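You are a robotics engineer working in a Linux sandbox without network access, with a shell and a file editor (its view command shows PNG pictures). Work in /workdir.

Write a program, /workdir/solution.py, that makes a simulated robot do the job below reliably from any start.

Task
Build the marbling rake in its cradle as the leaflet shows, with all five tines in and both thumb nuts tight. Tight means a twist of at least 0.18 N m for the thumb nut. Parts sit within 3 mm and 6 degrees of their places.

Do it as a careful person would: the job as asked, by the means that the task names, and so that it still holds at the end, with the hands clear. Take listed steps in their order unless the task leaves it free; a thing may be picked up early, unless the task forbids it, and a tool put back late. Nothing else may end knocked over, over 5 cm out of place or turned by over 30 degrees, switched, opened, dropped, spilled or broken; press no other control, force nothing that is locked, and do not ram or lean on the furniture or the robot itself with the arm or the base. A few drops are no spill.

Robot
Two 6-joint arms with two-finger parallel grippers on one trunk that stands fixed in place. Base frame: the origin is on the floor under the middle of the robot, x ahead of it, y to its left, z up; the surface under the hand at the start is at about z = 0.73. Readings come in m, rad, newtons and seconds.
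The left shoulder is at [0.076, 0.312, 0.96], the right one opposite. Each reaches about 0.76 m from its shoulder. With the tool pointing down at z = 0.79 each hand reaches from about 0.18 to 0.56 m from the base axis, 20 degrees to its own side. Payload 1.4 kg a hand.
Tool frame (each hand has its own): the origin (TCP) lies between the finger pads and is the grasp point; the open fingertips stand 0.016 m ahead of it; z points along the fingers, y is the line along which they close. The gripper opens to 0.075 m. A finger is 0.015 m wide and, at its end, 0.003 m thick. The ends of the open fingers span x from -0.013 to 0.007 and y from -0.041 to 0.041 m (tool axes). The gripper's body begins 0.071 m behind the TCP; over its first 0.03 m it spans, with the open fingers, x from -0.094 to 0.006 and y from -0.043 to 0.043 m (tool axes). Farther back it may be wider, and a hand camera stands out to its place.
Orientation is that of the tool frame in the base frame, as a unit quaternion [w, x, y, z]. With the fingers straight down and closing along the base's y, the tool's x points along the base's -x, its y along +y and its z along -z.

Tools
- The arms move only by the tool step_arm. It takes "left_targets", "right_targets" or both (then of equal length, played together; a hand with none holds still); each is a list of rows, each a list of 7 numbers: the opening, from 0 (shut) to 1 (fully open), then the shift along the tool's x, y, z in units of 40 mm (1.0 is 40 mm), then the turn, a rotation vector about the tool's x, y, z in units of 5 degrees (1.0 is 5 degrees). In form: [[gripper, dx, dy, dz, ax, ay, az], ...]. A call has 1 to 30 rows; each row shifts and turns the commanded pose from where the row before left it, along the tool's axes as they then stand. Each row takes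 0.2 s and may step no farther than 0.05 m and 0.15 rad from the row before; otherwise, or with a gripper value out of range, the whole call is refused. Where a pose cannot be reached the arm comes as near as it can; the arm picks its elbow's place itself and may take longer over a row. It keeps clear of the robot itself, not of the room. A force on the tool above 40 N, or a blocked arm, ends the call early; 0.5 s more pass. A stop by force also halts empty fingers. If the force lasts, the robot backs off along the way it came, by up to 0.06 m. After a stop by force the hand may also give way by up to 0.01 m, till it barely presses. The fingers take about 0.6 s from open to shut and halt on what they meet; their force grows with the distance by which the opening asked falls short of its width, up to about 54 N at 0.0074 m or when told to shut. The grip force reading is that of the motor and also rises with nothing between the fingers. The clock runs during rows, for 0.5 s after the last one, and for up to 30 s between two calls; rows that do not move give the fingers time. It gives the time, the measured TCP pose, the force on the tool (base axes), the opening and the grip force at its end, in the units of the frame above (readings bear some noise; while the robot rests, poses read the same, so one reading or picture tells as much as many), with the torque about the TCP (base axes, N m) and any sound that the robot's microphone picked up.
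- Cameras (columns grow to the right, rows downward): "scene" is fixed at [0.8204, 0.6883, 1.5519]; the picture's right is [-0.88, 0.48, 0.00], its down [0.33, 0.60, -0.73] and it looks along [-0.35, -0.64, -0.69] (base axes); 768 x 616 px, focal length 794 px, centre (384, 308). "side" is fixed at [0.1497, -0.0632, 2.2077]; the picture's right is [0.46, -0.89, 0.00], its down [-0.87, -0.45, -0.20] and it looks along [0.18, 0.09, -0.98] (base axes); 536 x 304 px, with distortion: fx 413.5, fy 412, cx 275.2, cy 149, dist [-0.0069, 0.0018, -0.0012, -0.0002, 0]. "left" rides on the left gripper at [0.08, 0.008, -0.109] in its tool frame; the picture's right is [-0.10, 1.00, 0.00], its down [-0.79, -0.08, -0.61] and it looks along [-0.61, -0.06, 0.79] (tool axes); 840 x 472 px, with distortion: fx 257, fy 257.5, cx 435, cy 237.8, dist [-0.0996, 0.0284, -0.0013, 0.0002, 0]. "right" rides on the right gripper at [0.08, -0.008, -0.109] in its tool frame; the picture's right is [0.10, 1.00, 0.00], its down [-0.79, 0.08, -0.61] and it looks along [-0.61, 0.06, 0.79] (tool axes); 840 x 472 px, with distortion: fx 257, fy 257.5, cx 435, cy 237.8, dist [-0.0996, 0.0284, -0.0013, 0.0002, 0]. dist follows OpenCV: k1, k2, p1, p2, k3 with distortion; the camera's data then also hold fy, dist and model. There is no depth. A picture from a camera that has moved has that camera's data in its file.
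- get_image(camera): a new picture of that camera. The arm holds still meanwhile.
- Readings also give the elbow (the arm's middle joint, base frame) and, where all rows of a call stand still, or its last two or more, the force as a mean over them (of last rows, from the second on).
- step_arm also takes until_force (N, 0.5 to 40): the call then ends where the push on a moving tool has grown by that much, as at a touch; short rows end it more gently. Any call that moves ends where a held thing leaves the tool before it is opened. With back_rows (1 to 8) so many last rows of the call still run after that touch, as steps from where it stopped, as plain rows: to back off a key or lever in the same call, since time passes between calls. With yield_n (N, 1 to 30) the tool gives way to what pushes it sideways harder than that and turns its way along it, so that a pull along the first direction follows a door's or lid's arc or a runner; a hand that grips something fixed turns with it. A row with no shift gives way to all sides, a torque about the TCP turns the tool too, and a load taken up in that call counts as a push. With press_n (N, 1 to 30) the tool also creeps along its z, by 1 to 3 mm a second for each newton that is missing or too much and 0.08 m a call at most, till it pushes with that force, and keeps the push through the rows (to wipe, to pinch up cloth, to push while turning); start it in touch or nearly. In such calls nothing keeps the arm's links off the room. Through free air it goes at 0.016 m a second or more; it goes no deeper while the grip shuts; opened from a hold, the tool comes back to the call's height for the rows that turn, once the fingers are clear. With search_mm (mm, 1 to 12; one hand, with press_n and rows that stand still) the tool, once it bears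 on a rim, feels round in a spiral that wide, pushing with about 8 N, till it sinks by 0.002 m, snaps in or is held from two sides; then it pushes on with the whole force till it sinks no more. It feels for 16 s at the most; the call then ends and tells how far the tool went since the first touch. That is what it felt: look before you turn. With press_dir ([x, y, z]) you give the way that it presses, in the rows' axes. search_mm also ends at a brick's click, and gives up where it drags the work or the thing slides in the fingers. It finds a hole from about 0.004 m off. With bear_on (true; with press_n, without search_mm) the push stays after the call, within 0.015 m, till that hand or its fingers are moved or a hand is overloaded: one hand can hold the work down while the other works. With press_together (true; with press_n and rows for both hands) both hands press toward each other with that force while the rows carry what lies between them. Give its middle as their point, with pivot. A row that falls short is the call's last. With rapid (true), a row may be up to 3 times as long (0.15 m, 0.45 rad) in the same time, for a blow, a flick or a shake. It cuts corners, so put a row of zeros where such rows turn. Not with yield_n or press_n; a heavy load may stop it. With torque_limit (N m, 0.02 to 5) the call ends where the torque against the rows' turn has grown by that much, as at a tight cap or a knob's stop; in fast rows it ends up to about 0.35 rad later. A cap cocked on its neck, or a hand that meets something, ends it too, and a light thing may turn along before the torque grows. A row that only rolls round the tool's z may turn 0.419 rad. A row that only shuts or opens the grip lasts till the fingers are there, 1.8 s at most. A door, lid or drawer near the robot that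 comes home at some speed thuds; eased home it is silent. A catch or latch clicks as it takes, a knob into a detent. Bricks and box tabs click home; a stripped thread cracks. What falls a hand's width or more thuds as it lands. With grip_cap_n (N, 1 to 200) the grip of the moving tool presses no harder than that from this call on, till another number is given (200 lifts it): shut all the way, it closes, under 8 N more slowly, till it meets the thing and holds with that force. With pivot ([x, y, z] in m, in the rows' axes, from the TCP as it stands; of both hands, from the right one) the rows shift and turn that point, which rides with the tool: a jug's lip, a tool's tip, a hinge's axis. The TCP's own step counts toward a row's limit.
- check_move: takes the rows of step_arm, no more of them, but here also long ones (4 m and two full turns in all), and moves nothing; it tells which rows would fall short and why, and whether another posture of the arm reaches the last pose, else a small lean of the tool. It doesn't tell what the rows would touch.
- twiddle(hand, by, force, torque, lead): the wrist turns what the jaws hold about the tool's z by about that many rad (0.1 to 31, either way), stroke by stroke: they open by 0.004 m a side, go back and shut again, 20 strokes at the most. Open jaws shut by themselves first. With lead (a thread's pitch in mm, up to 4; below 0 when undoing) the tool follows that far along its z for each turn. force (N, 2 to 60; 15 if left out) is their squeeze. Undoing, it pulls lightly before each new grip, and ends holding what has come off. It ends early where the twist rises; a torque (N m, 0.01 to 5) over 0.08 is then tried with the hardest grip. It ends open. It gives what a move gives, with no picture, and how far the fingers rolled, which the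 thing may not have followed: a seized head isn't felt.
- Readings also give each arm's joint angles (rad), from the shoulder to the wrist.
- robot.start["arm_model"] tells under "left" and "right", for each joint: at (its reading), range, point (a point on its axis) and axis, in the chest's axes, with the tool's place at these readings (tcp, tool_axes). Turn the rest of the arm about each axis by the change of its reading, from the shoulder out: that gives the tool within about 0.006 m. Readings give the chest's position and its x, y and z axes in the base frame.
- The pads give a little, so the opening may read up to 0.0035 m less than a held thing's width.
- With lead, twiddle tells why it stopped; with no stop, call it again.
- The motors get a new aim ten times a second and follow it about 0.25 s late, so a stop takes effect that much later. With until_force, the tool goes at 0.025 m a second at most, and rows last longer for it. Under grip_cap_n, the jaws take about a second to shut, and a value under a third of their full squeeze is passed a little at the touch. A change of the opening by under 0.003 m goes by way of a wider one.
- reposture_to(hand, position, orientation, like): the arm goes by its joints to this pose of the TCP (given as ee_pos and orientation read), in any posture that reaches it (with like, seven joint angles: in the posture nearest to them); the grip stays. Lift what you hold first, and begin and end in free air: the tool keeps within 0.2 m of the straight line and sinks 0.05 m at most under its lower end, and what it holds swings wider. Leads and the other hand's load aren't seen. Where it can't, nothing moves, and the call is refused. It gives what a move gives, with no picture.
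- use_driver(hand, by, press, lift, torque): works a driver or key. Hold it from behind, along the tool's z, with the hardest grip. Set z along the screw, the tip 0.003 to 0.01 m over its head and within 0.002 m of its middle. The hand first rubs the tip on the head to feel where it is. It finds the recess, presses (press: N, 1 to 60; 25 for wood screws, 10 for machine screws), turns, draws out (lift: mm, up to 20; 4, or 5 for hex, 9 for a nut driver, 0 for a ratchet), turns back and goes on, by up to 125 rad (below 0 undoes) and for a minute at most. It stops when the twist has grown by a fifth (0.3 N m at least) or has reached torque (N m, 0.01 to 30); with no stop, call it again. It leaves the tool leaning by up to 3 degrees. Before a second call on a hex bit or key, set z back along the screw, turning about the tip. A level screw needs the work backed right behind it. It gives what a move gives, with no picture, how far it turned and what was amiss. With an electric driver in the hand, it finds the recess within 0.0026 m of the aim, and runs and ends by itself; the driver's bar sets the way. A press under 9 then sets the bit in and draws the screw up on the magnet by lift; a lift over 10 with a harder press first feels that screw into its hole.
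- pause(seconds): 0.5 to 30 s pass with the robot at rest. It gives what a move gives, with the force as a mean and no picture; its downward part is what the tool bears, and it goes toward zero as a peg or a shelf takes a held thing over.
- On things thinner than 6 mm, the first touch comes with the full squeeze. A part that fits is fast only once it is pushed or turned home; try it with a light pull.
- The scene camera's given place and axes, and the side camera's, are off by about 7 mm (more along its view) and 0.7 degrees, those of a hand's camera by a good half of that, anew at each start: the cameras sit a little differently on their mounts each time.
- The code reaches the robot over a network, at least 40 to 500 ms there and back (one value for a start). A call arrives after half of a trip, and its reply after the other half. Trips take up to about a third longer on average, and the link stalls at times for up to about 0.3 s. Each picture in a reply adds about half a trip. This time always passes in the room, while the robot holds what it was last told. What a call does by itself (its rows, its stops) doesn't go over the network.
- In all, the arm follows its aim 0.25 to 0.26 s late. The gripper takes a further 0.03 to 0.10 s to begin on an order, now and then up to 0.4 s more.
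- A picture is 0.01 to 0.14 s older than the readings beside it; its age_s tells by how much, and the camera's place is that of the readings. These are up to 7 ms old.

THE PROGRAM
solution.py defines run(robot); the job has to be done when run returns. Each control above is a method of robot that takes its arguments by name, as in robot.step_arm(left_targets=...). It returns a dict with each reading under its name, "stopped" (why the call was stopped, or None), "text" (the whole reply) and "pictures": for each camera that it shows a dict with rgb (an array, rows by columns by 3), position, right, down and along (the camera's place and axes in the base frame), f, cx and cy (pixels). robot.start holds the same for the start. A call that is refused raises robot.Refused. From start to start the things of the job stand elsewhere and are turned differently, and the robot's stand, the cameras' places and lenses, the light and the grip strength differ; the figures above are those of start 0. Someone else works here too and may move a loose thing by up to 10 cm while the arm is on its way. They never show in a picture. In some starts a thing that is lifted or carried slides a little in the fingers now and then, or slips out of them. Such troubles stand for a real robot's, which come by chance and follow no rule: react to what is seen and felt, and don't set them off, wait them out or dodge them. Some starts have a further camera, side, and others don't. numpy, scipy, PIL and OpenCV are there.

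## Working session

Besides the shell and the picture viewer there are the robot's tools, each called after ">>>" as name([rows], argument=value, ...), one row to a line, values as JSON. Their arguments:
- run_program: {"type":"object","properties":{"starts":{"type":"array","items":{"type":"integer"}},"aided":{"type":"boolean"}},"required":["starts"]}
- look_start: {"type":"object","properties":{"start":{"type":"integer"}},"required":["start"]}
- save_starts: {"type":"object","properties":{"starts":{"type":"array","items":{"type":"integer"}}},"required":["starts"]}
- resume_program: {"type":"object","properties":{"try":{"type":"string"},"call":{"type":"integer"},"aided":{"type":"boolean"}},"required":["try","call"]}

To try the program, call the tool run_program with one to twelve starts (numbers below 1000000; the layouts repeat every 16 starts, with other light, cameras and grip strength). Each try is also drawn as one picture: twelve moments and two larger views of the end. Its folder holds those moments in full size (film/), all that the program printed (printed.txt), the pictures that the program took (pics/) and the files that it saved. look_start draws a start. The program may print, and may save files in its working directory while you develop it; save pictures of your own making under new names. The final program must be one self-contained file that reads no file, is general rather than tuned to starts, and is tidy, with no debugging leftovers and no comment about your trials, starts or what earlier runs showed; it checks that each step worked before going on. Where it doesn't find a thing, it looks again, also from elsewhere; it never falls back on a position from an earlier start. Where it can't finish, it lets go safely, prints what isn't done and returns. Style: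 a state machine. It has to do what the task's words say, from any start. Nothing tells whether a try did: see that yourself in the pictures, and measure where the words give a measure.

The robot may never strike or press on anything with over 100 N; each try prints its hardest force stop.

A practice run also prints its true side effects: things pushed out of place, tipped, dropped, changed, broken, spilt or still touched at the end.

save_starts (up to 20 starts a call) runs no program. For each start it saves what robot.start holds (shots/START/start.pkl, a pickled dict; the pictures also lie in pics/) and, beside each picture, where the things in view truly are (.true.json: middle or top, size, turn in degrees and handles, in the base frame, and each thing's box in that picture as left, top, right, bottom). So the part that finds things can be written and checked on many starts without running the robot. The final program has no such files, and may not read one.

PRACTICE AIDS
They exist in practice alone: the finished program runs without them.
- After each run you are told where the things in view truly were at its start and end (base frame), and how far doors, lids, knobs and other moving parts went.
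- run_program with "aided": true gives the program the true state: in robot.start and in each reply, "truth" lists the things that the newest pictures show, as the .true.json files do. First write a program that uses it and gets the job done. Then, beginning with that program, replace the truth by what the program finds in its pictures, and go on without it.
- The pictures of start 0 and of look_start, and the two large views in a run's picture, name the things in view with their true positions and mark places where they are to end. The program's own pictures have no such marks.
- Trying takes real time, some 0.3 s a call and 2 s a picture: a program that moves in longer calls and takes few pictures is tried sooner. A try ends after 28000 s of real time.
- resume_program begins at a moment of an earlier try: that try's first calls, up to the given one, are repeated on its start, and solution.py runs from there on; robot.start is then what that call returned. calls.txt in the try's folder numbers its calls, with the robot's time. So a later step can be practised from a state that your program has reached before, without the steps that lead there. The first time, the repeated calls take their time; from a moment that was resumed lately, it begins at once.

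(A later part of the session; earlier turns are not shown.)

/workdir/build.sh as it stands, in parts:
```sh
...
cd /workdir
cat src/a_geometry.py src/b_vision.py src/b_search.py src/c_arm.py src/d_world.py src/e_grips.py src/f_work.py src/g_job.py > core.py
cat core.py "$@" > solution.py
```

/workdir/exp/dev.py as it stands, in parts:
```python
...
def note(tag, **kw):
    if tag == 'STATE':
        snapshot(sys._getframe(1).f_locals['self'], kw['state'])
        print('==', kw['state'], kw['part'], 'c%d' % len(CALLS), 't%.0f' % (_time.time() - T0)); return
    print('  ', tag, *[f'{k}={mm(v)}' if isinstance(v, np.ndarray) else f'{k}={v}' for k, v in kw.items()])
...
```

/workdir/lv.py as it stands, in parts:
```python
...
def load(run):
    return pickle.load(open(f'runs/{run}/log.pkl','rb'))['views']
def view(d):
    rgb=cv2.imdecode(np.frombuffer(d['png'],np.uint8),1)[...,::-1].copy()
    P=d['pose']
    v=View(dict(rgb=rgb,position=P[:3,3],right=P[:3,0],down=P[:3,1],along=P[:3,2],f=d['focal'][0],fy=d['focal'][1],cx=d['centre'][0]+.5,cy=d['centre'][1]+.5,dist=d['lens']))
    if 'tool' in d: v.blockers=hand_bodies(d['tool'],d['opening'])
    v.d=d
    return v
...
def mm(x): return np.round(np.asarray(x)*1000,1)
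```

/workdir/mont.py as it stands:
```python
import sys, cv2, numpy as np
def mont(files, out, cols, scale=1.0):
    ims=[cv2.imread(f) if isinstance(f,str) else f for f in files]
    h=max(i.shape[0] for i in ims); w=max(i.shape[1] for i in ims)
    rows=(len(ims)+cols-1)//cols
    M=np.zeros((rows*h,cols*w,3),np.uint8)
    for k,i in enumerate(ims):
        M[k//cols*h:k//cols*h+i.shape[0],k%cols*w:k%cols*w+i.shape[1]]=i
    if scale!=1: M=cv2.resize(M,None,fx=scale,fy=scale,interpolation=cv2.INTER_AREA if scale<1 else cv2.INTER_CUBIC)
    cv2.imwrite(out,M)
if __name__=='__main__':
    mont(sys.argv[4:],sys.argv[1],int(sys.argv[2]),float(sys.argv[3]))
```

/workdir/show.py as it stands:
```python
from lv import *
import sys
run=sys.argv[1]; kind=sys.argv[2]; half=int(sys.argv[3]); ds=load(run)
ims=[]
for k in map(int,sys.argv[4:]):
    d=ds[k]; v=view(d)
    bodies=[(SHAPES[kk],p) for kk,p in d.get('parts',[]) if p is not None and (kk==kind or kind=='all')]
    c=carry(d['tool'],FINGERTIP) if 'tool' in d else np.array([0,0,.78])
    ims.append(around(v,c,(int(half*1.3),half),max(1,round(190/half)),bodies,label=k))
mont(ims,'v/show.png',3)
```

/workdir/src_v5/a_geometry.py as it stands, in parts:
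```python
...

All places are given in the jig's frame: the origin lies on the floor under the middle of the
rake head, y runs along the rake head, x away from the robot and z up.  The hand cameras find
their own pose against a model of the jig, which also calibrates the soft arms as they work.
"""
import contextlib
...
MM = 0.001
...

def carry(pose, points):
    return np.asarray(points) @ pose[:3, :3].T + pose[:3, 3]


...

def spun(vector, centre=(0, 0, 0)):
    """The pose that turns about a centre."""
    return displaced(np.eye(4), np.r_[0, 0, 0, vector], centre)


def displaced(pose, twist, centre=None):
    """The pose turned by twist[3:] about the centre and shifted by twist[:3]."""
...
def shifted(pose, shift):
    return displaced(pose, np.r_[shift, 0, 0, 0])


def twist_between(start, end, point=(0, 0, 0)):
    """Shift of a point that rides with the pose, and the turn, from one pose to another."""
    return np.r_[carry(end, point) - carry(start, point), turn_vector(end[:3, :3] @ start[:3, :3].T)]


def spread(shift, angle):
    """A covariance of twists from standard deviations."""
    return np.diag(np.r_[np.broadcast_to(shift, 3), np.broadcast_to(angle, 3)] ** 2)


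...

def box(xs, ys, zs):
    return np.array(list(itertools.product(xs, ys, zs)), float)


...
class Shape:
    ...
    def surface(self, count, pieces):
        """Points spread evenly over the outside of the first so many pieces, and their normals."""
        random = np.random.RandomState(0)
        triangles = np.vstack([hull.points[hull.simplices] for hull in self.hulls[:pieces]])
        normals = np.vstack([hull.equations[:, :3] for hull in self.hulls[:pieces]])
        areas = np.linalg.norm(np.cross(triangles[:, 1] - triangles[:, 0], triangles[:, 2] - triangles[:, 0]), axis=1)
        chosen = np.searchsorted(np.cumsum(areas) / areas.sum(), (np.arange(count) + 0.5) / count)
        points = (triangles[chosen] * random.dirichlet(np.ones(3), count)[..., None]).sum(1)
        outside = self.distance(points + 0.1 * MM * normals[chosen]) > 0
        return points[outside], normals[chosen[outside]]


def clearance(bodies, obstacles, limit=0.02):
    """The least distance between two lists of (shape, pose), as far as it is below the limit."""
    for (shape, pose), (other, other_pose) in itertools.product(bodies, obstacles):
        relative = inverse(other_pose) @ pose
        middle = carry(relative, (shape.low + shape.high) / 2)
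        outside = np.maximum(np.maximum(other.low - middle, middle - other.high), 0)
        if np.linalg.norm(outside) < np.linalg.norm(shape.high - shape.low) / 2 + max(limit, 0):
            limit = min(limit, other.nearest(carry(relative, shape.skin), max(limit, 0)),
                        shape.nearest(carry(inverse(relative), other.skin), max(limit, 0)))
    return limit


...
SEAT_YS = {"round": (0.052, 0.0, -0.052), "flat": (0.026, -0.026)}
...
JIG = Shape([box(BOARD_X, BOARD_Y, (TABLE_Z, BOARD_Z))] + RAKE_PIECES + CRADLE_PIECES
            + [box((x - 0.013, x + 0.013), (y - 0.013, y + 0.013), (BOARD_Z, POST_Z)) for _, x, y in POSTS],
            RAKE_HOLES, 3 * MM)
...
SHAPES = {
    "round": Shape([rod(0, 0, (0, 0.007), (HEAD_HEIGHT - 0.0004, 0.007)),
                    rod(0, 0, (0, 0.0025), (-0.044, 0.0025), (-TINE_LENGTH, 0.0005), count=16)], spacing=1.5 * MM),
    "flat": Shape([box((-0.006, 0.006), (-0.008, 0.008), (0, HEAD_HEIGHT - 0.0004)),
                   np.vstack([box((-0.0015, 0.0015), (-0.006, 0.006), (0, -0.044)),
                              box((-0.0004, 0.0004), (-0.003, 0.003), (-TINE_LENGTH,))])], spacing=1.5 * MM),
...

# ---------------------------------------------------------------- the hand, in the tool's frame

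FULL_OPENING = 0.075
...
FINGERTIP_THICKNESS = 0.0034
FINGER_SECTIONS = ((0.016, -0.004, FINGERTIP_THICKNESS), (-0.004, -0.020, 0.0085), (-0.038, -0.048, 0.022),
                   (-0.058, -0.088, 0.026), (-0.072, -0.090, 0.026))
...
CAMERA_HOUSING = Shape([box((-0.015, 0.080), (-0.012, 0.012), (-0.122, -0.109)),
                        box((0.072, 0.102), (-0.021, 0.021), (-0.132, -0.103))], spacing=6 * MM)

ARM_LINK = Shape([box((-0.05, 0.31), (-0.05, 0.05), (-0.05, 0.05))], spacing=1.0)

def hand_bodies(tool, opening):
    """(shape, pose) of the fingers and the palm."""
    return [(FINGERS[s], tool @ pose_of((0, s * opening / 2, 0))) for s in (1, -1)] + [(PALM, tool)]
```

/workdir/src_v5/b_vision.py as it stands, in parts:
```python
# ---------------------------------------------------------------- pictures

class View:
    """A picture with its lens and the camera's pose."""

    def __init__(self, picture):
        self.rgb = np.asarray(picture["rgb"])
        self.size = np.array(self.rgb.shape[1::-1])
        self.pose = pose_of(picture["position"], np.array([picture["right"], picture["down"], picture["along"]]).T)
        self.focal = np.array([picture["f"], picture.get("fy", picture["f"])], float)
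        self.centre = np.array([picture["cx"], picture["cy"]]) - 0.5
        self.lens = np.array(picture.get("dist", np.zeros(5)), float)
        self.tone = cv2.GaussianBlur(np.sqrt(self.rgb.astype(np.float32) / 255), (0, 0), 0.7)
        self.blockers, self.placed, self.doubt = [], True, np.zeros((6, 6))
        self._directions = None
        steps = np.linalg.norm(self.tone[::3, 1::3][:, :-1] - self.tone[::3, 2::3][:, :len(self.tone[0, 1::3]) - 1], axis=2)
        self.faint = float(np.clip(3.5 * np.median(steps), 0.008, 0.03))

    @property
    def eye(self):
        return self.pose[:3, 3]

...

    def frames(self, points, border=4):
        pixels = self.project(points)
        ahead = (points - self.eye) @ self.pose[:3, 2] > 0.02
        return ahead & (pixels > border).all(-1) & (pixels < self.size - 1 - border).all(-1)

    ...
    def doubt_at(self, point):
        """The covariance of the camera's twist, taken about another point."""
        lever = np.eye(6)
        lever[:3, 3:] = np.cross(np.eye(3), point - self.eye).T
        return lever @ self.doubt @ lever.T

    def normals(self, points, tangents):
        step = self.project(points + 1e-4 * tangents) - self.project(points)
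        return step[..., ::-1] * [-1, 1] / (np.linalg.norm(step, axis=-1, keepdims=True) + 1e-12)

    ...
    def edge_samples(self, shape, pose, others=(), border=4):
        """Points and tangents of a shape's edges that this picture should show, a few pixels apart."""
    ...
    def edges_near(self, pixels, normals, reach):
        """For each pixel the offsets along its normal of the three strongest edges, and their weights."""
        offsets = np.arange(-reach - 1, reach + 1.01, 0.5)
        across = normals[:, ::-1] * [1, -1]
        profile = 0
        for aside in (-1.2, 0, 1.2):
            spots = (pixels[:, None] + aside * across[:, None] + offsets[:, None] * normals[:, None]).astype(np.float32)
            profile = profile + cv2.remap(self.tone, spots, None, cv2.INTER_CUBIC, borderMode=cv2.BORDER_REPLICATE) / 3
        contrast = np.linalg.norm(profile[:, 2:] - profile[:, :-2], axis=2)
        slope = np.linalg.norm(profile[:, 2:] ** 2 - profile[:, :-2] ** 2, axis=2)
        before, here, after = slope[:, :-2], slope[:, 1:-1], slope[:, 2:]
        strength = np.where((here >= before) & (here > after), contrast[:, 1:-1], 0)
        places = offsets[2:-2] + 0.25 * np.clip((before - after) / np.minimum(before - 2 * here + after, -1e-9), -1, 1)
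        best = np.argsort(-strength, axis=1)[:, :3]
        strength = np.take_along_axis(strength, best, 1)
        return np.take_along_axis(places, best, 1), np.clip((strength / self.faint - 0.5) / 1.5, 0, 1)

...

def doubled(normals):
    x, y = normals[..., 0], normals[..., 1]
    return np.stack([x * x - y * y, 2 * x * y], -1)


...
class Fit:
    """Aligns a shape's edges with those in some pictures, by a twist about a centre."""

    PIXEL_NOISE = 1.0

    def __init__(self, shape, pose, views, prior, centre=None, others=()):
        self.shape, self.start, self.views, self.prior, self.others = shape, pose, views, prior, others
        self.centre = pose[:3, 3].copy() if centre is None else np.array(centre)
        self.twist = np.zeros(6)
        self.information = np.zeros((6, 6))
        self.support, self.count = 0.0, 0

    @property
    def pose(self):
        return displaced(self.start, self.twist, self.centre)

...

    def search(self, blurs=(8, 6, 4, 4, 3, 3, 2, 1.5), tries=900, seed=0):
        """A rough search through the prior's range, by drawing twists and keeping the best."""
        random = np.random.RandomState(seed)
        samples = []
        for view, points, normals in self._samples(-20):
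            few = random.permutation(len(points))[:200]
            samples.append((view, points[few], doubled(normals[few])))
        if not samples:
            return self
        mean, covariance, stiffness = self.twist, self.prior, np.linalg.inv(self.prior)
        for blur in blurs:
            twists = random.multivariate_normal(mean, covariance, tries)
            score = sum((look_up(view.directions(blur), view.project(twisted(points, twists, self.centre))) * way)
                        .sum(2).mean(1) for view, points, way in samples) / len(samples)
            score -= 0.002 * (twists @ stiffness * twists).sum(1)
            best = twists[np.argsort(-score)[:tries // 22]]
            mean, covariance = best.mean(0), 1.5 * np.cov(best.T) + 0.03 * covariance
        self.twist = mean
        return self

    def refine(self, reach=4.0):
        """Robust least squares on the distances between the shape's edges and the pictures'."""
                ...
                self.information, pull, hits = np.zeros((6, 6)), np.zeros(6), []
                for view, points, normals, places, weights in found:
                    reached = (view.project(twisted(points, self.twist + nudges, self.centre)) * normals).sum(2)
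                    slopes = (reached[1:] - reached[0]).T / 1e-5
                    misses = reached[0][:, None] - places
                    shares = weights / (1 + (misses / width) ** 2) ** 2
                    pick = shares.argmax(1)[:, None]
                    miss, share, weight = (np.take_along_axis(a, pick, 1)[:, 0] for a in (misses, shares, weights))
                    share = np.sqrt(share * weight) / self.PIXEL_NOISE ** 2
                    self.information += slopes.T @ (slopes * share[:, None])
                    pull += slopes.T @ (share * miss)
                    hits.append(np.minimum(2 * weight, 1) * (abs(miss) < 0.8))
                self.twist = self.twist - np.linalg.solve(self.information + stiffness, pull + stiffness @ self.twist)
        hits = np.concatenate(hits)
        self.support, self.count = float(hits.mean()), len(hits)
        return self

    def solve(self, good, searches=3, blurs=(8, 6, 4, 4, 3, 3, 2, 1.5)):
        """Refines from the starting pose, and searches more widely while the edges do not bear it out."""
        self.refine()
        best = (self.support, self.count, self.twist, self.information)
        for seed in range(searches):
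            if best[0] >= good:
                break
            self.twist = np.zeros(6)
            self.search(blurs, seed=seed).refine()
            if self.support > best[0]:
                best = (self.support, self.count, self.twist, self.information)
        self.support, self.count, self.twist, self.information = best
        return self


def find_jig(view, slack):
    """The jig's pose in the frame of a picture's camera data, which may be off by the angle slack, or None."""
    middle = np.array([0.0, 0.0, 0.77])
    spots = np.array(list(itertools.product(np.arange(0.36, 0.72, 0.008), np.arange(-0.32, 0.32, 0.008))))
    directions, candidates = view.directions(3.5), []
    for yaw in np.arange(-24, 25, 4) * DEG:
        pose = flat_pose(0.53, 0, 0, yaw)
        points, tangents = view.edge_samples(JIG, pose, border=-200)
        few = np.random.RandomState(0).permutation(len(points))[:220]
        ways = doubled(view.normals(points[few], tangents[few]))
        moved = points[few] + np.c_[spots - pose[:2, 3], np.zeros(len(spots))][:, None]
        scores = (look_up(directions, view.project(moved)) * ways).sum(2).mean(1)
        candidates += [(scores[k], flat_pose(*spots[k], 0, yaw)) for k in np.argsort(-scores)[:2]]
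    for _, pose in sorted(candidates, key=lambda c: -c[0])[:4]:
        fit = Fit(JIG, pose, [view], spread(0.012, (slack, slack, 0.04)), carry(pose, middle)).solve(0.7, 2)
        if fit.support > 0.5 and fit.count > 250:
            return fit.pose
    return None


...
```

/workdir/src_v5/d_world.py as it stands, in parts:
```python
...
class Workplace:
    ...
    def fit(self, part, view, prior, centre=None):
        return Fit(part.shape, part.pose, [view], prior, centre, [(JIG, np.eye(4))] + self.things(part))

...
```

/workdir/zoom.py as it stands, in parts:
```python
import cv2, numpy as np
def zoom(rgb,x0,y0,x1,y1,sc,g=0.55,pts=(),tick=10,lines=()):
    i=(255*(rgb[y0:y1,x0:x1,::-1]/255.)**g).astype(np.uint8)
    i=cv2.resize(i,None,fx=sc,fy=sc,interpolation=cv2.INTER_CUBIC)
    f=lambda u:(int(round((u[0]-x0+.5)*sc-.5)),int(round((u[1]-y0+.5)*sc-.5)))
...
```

```bash
cd /workdir && cat > t31.py <<'EOF'
from lv import *
import sys
for run in sys.argv[1:]:
    ds=load(run)
    ks=[k for k,d in enumerate(ds) if d['tag']=='gauge']
    ks=[ks[0],ks[-1]]+[len(ds)-2,len(ds)-1]
    for k in ks:
        d=ds[k]; v=view(d); v.doubt=d['doubt']
        parts=d['parts']; out=[]
        for i,(kind,pose) in enumerate(parts):
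            others=[(JIG,np.eye(4))]+[(SHAPES[kk],p) for j,(kk,p) in enumerate(parts) if j!=i]
            f=Fit(SHAPES[kind],pose,[v],spread(0.7*MM,0.005)+v.doubt_at(pose[:3,3]),None,others).refine(3)
            # the same with the part lifted away: is a wrong place told apart?
            g=Fit(SHAPES[kind],shifted(pose,(0,0.013,0)),[v],spread(0.7*MM,0.005)+v.doubt_at(pose[:3,3]),None,others).refine(3)
            out.append('%s %.2f/%d(%.2f)'%(kind[0],f.support,f.count,g.support))
        print(run[4:],k,d['tag'],mm(v.eye),*out)
EOF
python t31.py 026_start62 026_start53 026_start48 026_start56 026_start58 026_start59; python show.py 026_start62 all 110 $(python - <<'EOF'
from lv import *
ds=load('026_start62'); ks=[k for k,d in enumerate(ds) if d['tag']=='gauge']; print(ks[0],ks[-1],len(ds)-1)
EOF
)
```

```text
start62 128 gauge [-135.9   86.6  932.6] r 0.88/17(0.00) r 0.62/11(0.25) r 0.60/15(0.48) f 0.91/23(0.29) f 0.93/28(0.43) h 0.75/301(0.50) n 0.87/76(0.24) n 0.76/61(0.26)
start62 152 gauge [-132.6  -82.7  900.5] r 1.00/24(0.27) r 0.63/16(0.33) r 0.55/15(0.27) f 0.89/37(0.12) f 0.77/30(0.41) h 0.66/311(0.51) n 0.76/74(0.29) n 0.86/68(0.28)
start62 153 look_at [ -91.   -90.1 1019. ] r 0.00/0(0.00) r 0.00/0(0.00) r 0.00/0(0.00) f 0.00/0(0.00) f 0.00/0(0.00) h 0.76/243(0.63) n 0.88/61(0.32) n 0.79/58(0.25)
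start62 154 look_at [-87.7 129.6 970.7] r 0.00/0(0.00) r 0.00/0(0.00) r 0.00/0(0.00) f 0.00/0(0.00) f 0.00/0(0.00) h 0.79/257(0.59) n 0.87/51(0.40) n 0.84/69(0.21)
start53 141 gauge [-126.2   67.6  931.9] r 1.00/10(0.29) r 0.78/17(0.37) r 0.94/17(0.27) f 0.95/22(0.62) f 0.80/25(0.38) h 0.77/338(0.58) n 0.86/78(0.28) n 0.83/72(0.17)
start53 165 gauge [-124.2  -85.9  902. ] r 1.00/14(0.45) r 0.72/29(0.38) r 0.57/13(0.14) f 0.83/30(0.33) f 0.86/22(0.25) h 0.79/327(0.64) n 0.78/71(0.31) n 0.94/85(0.25)
start53 166 look_at [-130.7  -34.6 1017.4] r 0.00/0(0.00) r 0.00/0(0.00) r 0.00/0(0.00) f 1.00/5(1.00) f 0.00/0(0.00) h 0.76/231(0.62) n 0.72/57(0.24) n 0.81/54(0.20)
start53 167 look_at [ -56.8  203.4 1009. ] r 0.00/0(0.00) r 0.00/0(0.00) r 0.00/0(0.00) f 0.00/0(0.00) f 0.00/0(0.00) h 0.73/174(0.52) n 0.83/42(0.38) n 0.70/62(0.35)
start48 133 gauge [-136.1   83.9  917.4] r 0.86/23(1.00) r 0.29/12(0.33) r 0.85/12(0.52) f 0.74/19(0.52) f 0.87/31(0.43) h 0.66/319(0.46) n 0.90/78(0.25) n 0.74/72(0.31)
start48 158 gauge [-133.9  -86.8  870. ] r 0.89/34(0.33) r 0.62/26(0.23) r 0.82/25(0.25) f 0.86/35(0.50) f 0.58/45(0.39) h 0.67/314(0.55) n 0.87/73(0.33) n 0.85/71(0.35)
start48 159 look_at [-142.3  -57.6 1012.1] r 0.43/7(0.00) r 0.20/5(0.25) r 0.75/4(0.25) f 0.92/12(0.43) f 0.60/10(0.67) h 0.93/228(0.76) n 0.85/58(0.29) n 0.85/53(0.25)
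start48 160 look_at [ -71.6  119.  1018.6] r 0.00/0(0.00) r 0.00/0(0.00) r 0.00/0(0.00) f 0.00/0(0.00) f 0.00/0(0.00) h 0.57/207(0.43) n 0.84/50(0.25) n 0.85/63(0.28)
start56 138 gauge [-123.9   85.2  927.1] r 0.73/11(0.40) r 0.69/11(0.36) r 0.77/11(0.44) f 0.86/22(0.41) f 0.86/22(0.33) h 0.73/319(0.58) n 0.82/66(0.19) n 0.93/75(0.36)
start56 164 gauge [-135.7  -84.9  869.5] r 0.58/24(0.41) r 0.57/23(0.18) r 0.59/23(0.24) f 0.93/47(0.32) f 0.56/36(0.43) h 0.70/312(0.49) n 0.80/81(0.44) n 0.73/67(0.36)
start56 165 look_at [-156.1  -57.   983.4] r 0.43/7(0.44) r 0.42/9(0.50) r 0.50/8(0.05) f 0.65/19(0.56) f 0.53/17(0.33) h 0.71/261(0.54) n 0.86/58(0.26) n 0.83/65(0.18)
start56 166 look_at [-82.9 119.7 964.2] r 0.00/0(0.00) r 0.00/0(0.00) r 0.00/0(0.00) f 0.00/0(0.00) f 0.00/0(0.00) h 0.76/263(0.58) n 0.83/72(0.21) n 0.86/44(0.36)
start58 170 gauge [-127.6   71.9  935.5] r 0.82/11(0.59) r 0.40/12(0.37) r 0.75/12(0.14) f 0.86/21(0.40) f 0.92/24(0.38) h 0.62/336(0.46) n 0.84/83(0.28) n 0.79/63(0.14)
start58 195 gauge [-126.4  -81.8  904.7] r 0.83/24(0.30) r 0.59/28(0.50) r 0.36/12(0.26) f 0.84/31(0.26) f 0.78/32(0.30) h 0.65/317(0.48) n 0.82/73(0.26) n 0.92/80(0.27)
start58 196 look_at [-131.9  -29.  1022.6] r 0.00/0(0.00) r 0.00/0(0.00) r 0.00/0(0.00) f 0.00/0(0.00) f 0.00/0(0.00) h 0.80/226(0.58) n 0.82/57(0.16) n 0.68/53(0.17)
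start58 197 look_at [ -59.9  209.1 1012.1] r 0.00/0(0.00) r 0.00/0(0.00) r 0.00/0(0.00) f 0.00/0(0.00) f 0.00/0(0.00) h 0.65/166(0.45) n 0.86/38(0.40) n 0.73/61(0.35)
start59 138 gauge [-128.4   86.2  915.7] r 1.00/11(0.00) r 0.32/15(0.23) r 0.62/13(0.26) f 0.90/21(0.35) f 0.96/25(0.42) h 0.78/326(0.51) n 0.79/74(0.32) n 0.91/79(0.28)
start59 164 gauge [-135.5  -86.9  873.1] r 0.78/32(0.26) r 0.82/33(0.32) r 0.82/33(0.07) f 0.92/36(0.36) f 0.76/41(0.34) h 0.73/324(0.53) n 0.76/67(0.46) n 0.87/75(0.35)
start59 165 look_at [-162.   -62.5  982.1] r 0.40/10(0.33) r 0.33/9(0.52) r 0.79/7(0.23) f 0.61/18(0.45) f 0.83/18(0.46) h 0.73/264(0.60) n 0.86/50(0.29) n 0.94/68(0.26)
start59 166 look_at [ -55.6  211.1 1003.8] r 0.00/0(0.00) r 0.00/0(0.00) r 0.00/0(0.00) f 0.00/0(0.00) f 0.00/0(0.00) h 0.84/164(0.57) n 0.78/52(0.39) n 0.82/38(0.37)
```

View /workdir/v/show.png

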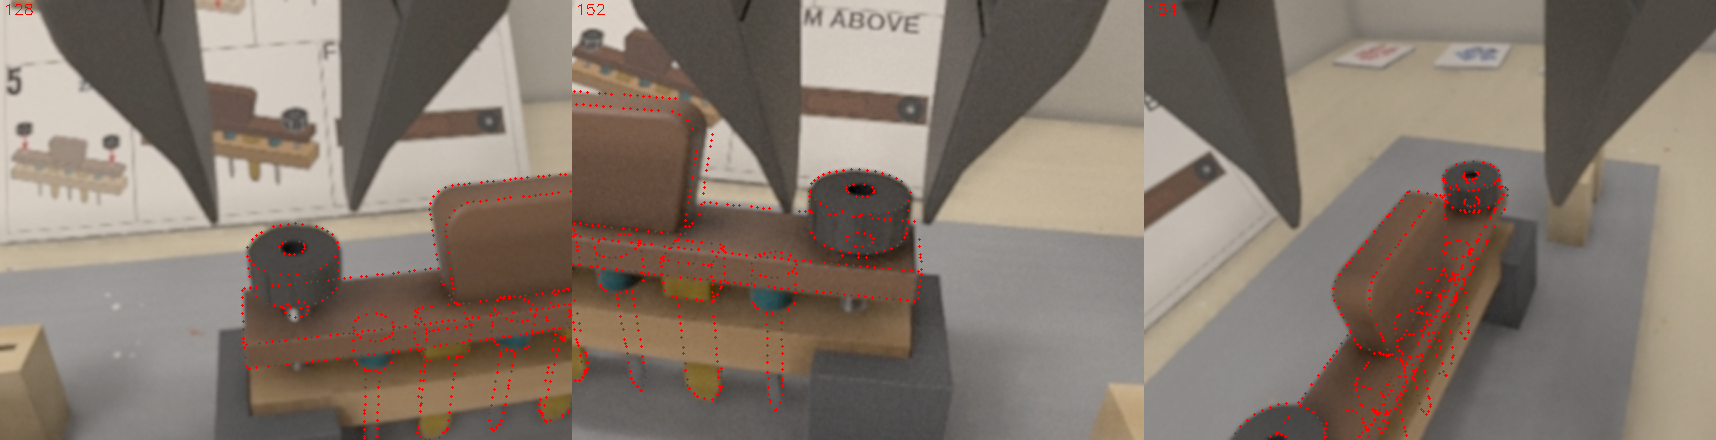

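```bash
cd /workdir && cat > t32.py <<'EOF'
from lv import *
import sys
res=[]
for run in sys.argv[1:]:
    ds=load(run)
    ks=[k for k,d in enumerate(ds) if d['tag']=='fit']
    for k in ks:
        d=ds[k]; v=view(d); v.doubt=d['doubt']
        parts=[(kk,p) for kk,p in d['parts'] if p is not None]; out=[]
        if any(kk=='handle' and p[2,3]>0.8 for kk,p in parts): continue
        for i,(kind,pose) in enumerate(parts):
            if kind not in SEAT_YS or abs(pose[1,3])>0.06: continue
            others=[(JIG,np.eye(4))]+[(SHAPES[kk],p) for j,(kk,p) in enumerate(parts) if j!=i]
            f=Fit(SHAPES[kind],pose,[v],spread(0.3*MM,0.003)+v.doubt_at(pose[:3,3]),None,others).solve(0.7,2,(4,3,2,1.5))
            out.append('%s %.2f/%d'%(kind[0],f.support,f.count)); res.append((f.support,f.count))
        if len(out)==5: print(run[4:],k,*out)
res=np.array(res); r=res[res[:,1]>=15]; print(len(res),len(r),np.sort(r[:,0])[:12])
EOF
python t32.py $(ls runs | grep -E '^02[46]_')
```

```text
start32 78 r 0.70/54 r 0.78/72 r 0.87/78 f 0.71/91 f 0.89/74
start33 77 r 0.89/19 r 0.95/22 r 0.92/25 f 1.00/19 f 0.96/28
start34 98 r 0.73/61 r 0.94/69 r 0.89/70 f 0.74/91 f 0.74/70
start35 93 r 0.76/71 r 0.94/70 r 0.90/71 f 0.83/87 f 0.90/73
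start37 117 r 0.79/48 r 0.80/43 r 0.80/46 f 0.89/56 f 0.76/59
start38 80 r 0.74/70 r 0.89/60 r 0.95/68 f 0.87/85 f 0.94/68
start39 85 r 0.84/38 r 0.85/38 r 0.87/41 f 0.89/54 f 0.85/46
start40 84 r 0.71/70 r 0.80/61 r 0.79/65 f 0.69/83 f 0.92/74
start43 92 r 0.65/61 r 0.80/62 r 0.87/68 f 0.68/95 f 0.87/71
start44 75 r 0.71/66 r 0.90/63 r 0.82/66 f 0.78/87 f 0.93/72
start45 82 r 0.85/41 r 0.84/39 r 0.93/42 f 0.88/63 f 0.77/48
start47 99 r 0.69/56 r 0.85/67 r 0.75/65 f 0.70/84 f 0.89/71
start48 78 r 0.89/45 r 0.79/43 r 0.88/44 f 0.76/58 f 0.94/50
start51 94 r 0.79/62 r 0.89/66 r 0.96/60 f 0.68/84 f 0.90/68
start52 73 r 0.92/24 r 0.93/29 r 0.80/10 f 0.89/19 f 1.00/28
start53 90 r 0.84/37 r 0.75/43 r 0.82/42 f 0.79/61 f 0.92/48
start54 77 r 0.75/45 r 0.78/44 r 0.81/46 f 0.90/52 f 0.90/50
start55 74 r 0.90/41 r 0.82/38 r 0.88/41 f 0.85/54 f 0.82/45
start56 89 r 0.66/64 r 0.87/63 r 0.84/61 f 0.70/87 f 0.89/72
start57 77 r 0.97/58 r 0.79/54 r 0.82/66 f 0.80/87 f 0.78/69
start58 90 r 0.84/38 r 0.71/40 r 0.75/41 f 0.88/58 f 0.89/46
start59 79 r 0.69/49 r 0.82/57 r 0.78/53 f 0.78/60 f 0.94/64
start62 90 r 0.80/15 r 0.70/27 r 0.82/22 f 0.90/20 f 0.93/27
start63 83 r 0.80/46 r 0.72/46 r 0.86/53 f 0.81/69 f 0.76/58
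360 356 [0.56 0.63 0.65 0.65 0.65 0.66 0.66 0.66 0.66 0.67 0.67 0.68]
```

```bash
cd /workdir && cat > tidy1.py <<'EOF'
import re
def edit(name, *pairs):
    p='src/'+name; s=open(p).read()
    for a,b in pairs:
        assert s.count(a)==1,(name,s.count(a),a)
        s=s.replace(a,b)
    open(p,'w').write(s)
for n in ['c_arm.py','d_world.py','f_work.py','g_job.py']:
    p='src/'+n; L=open(p).read().split('\n')
    open(p,'w').write('\n'.join(l for l in L if not l.strip().startswith('note(') and not l.endswith('# note')))

edit('a_geometry.py',
('''All places are given in the jig's frame: the origin lies on the floor under the middle of the
rake head, y runs along the rake head, x away from the robot and z up.  The hand cameras find
their own pose against a model of the jig, which also calibrates the soft arms as they work.
"""''','''The jig is the parts board with its posts, the cradle and the rake head.  It is found anew at each
start, and all places are given in its frame: the origin lies on the floor under the middle of the
rake head, y runs along the rake head, x away from the robot and z up.  The hand cameras find their
own pose against a model of the jig, which also calibrates the soft arms as they work.

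A pose is a 4 x 4 matrix, a twist is a shift followed by a rotation vector, a body is a pair of a
shape and a pose, and a worth rates a choice from 0 (impossible) to about 1 (easy).
The state machine is the class Job at the end of the file.
"""'''),
('''def carry(pose, points):
''','''def carry(pose, points):
    """Points given in a pose's frame, in the frame of the pose itself."""
'''),
('''def spun(vector, centre=(0, 0, 0)):
    """The pose that turns about a centre."""
    return displaced(np.eye(4), np.r_[0, 0, 0, vector], centre)


''',''),
('''def twist_between(''','''def spun(vector, centre=(0, 0, 0)):
    """The pose that turns about a centre."""
    return displaced(np.eye(4), np.r_[0, 0, 0, vector], centre)


def twist_between('''),
('''def box(xs, ys, zs):
''','''def box(xs, ys, zs):
    """All points with these coordinates: the corners of a box, or a grid."""
'''),
('''        areas = np.linalg.norm(np.cross(triangles[:, 1] - triangles[:, 0], triangles[:, 2] - triangles[:, 0]), axis=1)
''','''        areas = np.linalg.norm(np.cross(triangles[:, 1] - triangles[:, 0], triangles[:, 2] - triangles[:, 0]), axis=1)
'''),
('''"""The least distance between two lists of (shape, pose), as far as it is below the limit."""''','''"""The least distance between two lists of bodies, as far as it is below the limit."""'''),
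('''FINGER_SECTIONS = (''','''# Sections through a finger: z, the x of its back and its thickness.
FINGER_SECTIONS = ('''),
('''                        box((0.072, 0.102), (-0.021, 0.021), (-0.132, -0.103))], spacing=6 * MM)

ARM_LINK''','''                        box((0.072, 0.102), (-0.021, 0.021), (-0.132, -0.103))], spacing=6 * MM)
ARM_LINK'''),
('''"""(shape, pose) of the fingers and the palm."""''','''"""The fingers and the palm."""'''),
('''# ---------------------------------------------------------------- the hand, in the tool's frame''','''
# ---------------------------------------------------------------- the hand, in the tool's frame'''),
)

edit('b_vision.py',
('''# ---------------------------------------------------------------- pictures''','''
# ---------------------------------------------------------------- pictures'''),
('''    """A picture with its lens and the camera's pose."""
''','''    """A picture with its lens, the camera's pose, the doubt in that pose and the robot's parts that block the view."""
'''),
('''        steps = np.linalg.norm(self.tone[::3, 1::3][:, :-1] - self.tone[::3, 2::3][:, :len(self.tone[0, 1::3]) - 1], axis=2)
        self.faint = float(np.clip(3.5 * np.median(steps), 0.008, 0.03))
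''','''        grain = np.median(np.linalg.norm(np.diff(self.tone[::3], axis=1)[:, 1::3], axis=2))
        self.faint = float(np.clip(3.5 * grain, 0.008, 0.03))
'''),
('''    def frames(self, points, border=4):
''','''    def frames(self, points, border=4):
        """Which points fall within the picture."""
'''),
('''    def normals(self, points, tangents):
''','''    def normals(self, points, tangents):
        """The normals in the picture of edges that run through the points along the tangents."""
'''),
('''            spots = (pixels[:, None] + aside * across[:, None] + offsets[:, None] * normals[:, None]).astype(np.float32)
            profile = profile + cv2.remap(self.tone, spots, None, cv2.INTER_CUBIC, borderMode=cv2.BORDER_REPLICATE) / 3
''','''            spots = np.float32(pixels[:, None] + aside * across[:, None] + offsets[:, None] * normals[:, None])
            profile = profile + cv2.remap(self.tone, spots, None, cv2.INTER_CUBIC, borderMode=cv2.BORDER_REPLICATE) / 3
'''),
('''        places = offsets[2:-2] + 0.25 * np.clip((before - after) / np.minimum(before - 2 * here + after, -1e-9), -1, 1)
''','''        curvature = np.minimum(before - 2 * here + after, -1e-9)
        places = offsets[2:-2] + 0.25 * np.clip((before - after) / curvature, -1, 1)
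'''),
('''def doubled(normals):
''','''def doubled(normals):
    """Unit vectors at twice their angle, so that opposite ones become alike."""
'''),
('''    """Aligns a shape's edges with those in some pictures, by a twist about a centre."""

    PIXEL_NOISE = 1.0
''','''    """Aligns a shape's edges with those in some pictures, by a twist about a centre.

    Of the count of edge points that should be in view, support is the share that the pictures bear out.
    """

    WIDE_BLURS, NARROW_BLURS = (8, 6, 4, 4, 3, 3, 2, 1.5), (4, 3, 2, 1.5)
'''),
('''    def search(self, blurs=(8, 6, 4, 4, 3, 3, 2, 1.5), tries=900, seed=0):''','''    def search(self, blurs, seed, tries=900):'''),
('''np.sqrt(share * weight) / self.PIXEL_NOISE ** 2''','''np.sqrt(share * weight)'''),
('''    def solve(self, good, searches=3, blurs=(8, 6, 4, 4, 3, 3, 2, 1.5)):''','''    def solve(self, good, searches, blurs):'''),
('''self.search(blurs, seed=seed).refine()''','''self.search(blurs, seed).refine()'''),
('''        fit = Fit(JIG, pose, [view], spread(0.012, (slack, slack, 0.04)), carry(pose, middle)).solve(0.7, 2)
''','''        fit = Fit(JIG, pose, [view], spread(0.012, (slack, slack, 0.04)), carry(pose, middle))
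        fit.solve(0.7, 2, Fit.WIDE_BLURS)
'''),
('''        points, tangents = view.edge_samples(JIG, pose, border=-200)
''','''        points, tangents = view.edge_samples(JIG, pose, border=-200)
        if not len(points):
            continue
'''),
)
EOF
python tidy1.py && tail -c 200 src/b_vision.py | cat -A | tail -5; head -3 src/b_search.py | cat -A; awk 'length>120{print FILENAME":"FNR": "$0}' src/a* src/b_v*
```

```text
n() < zoom or not 2 * zoom < len(tip) < 7 * zoom or not 5 * zoom < len(lower) < 13 * zoom:$
        return None$
    return (np.array([tip.mean(), rows.min() - 0.5]) + 0.5) / zoom - 0.5 + [left, top]$
$
$
$
# ---------------------------------------------------------------- finding loose parts$
$
```

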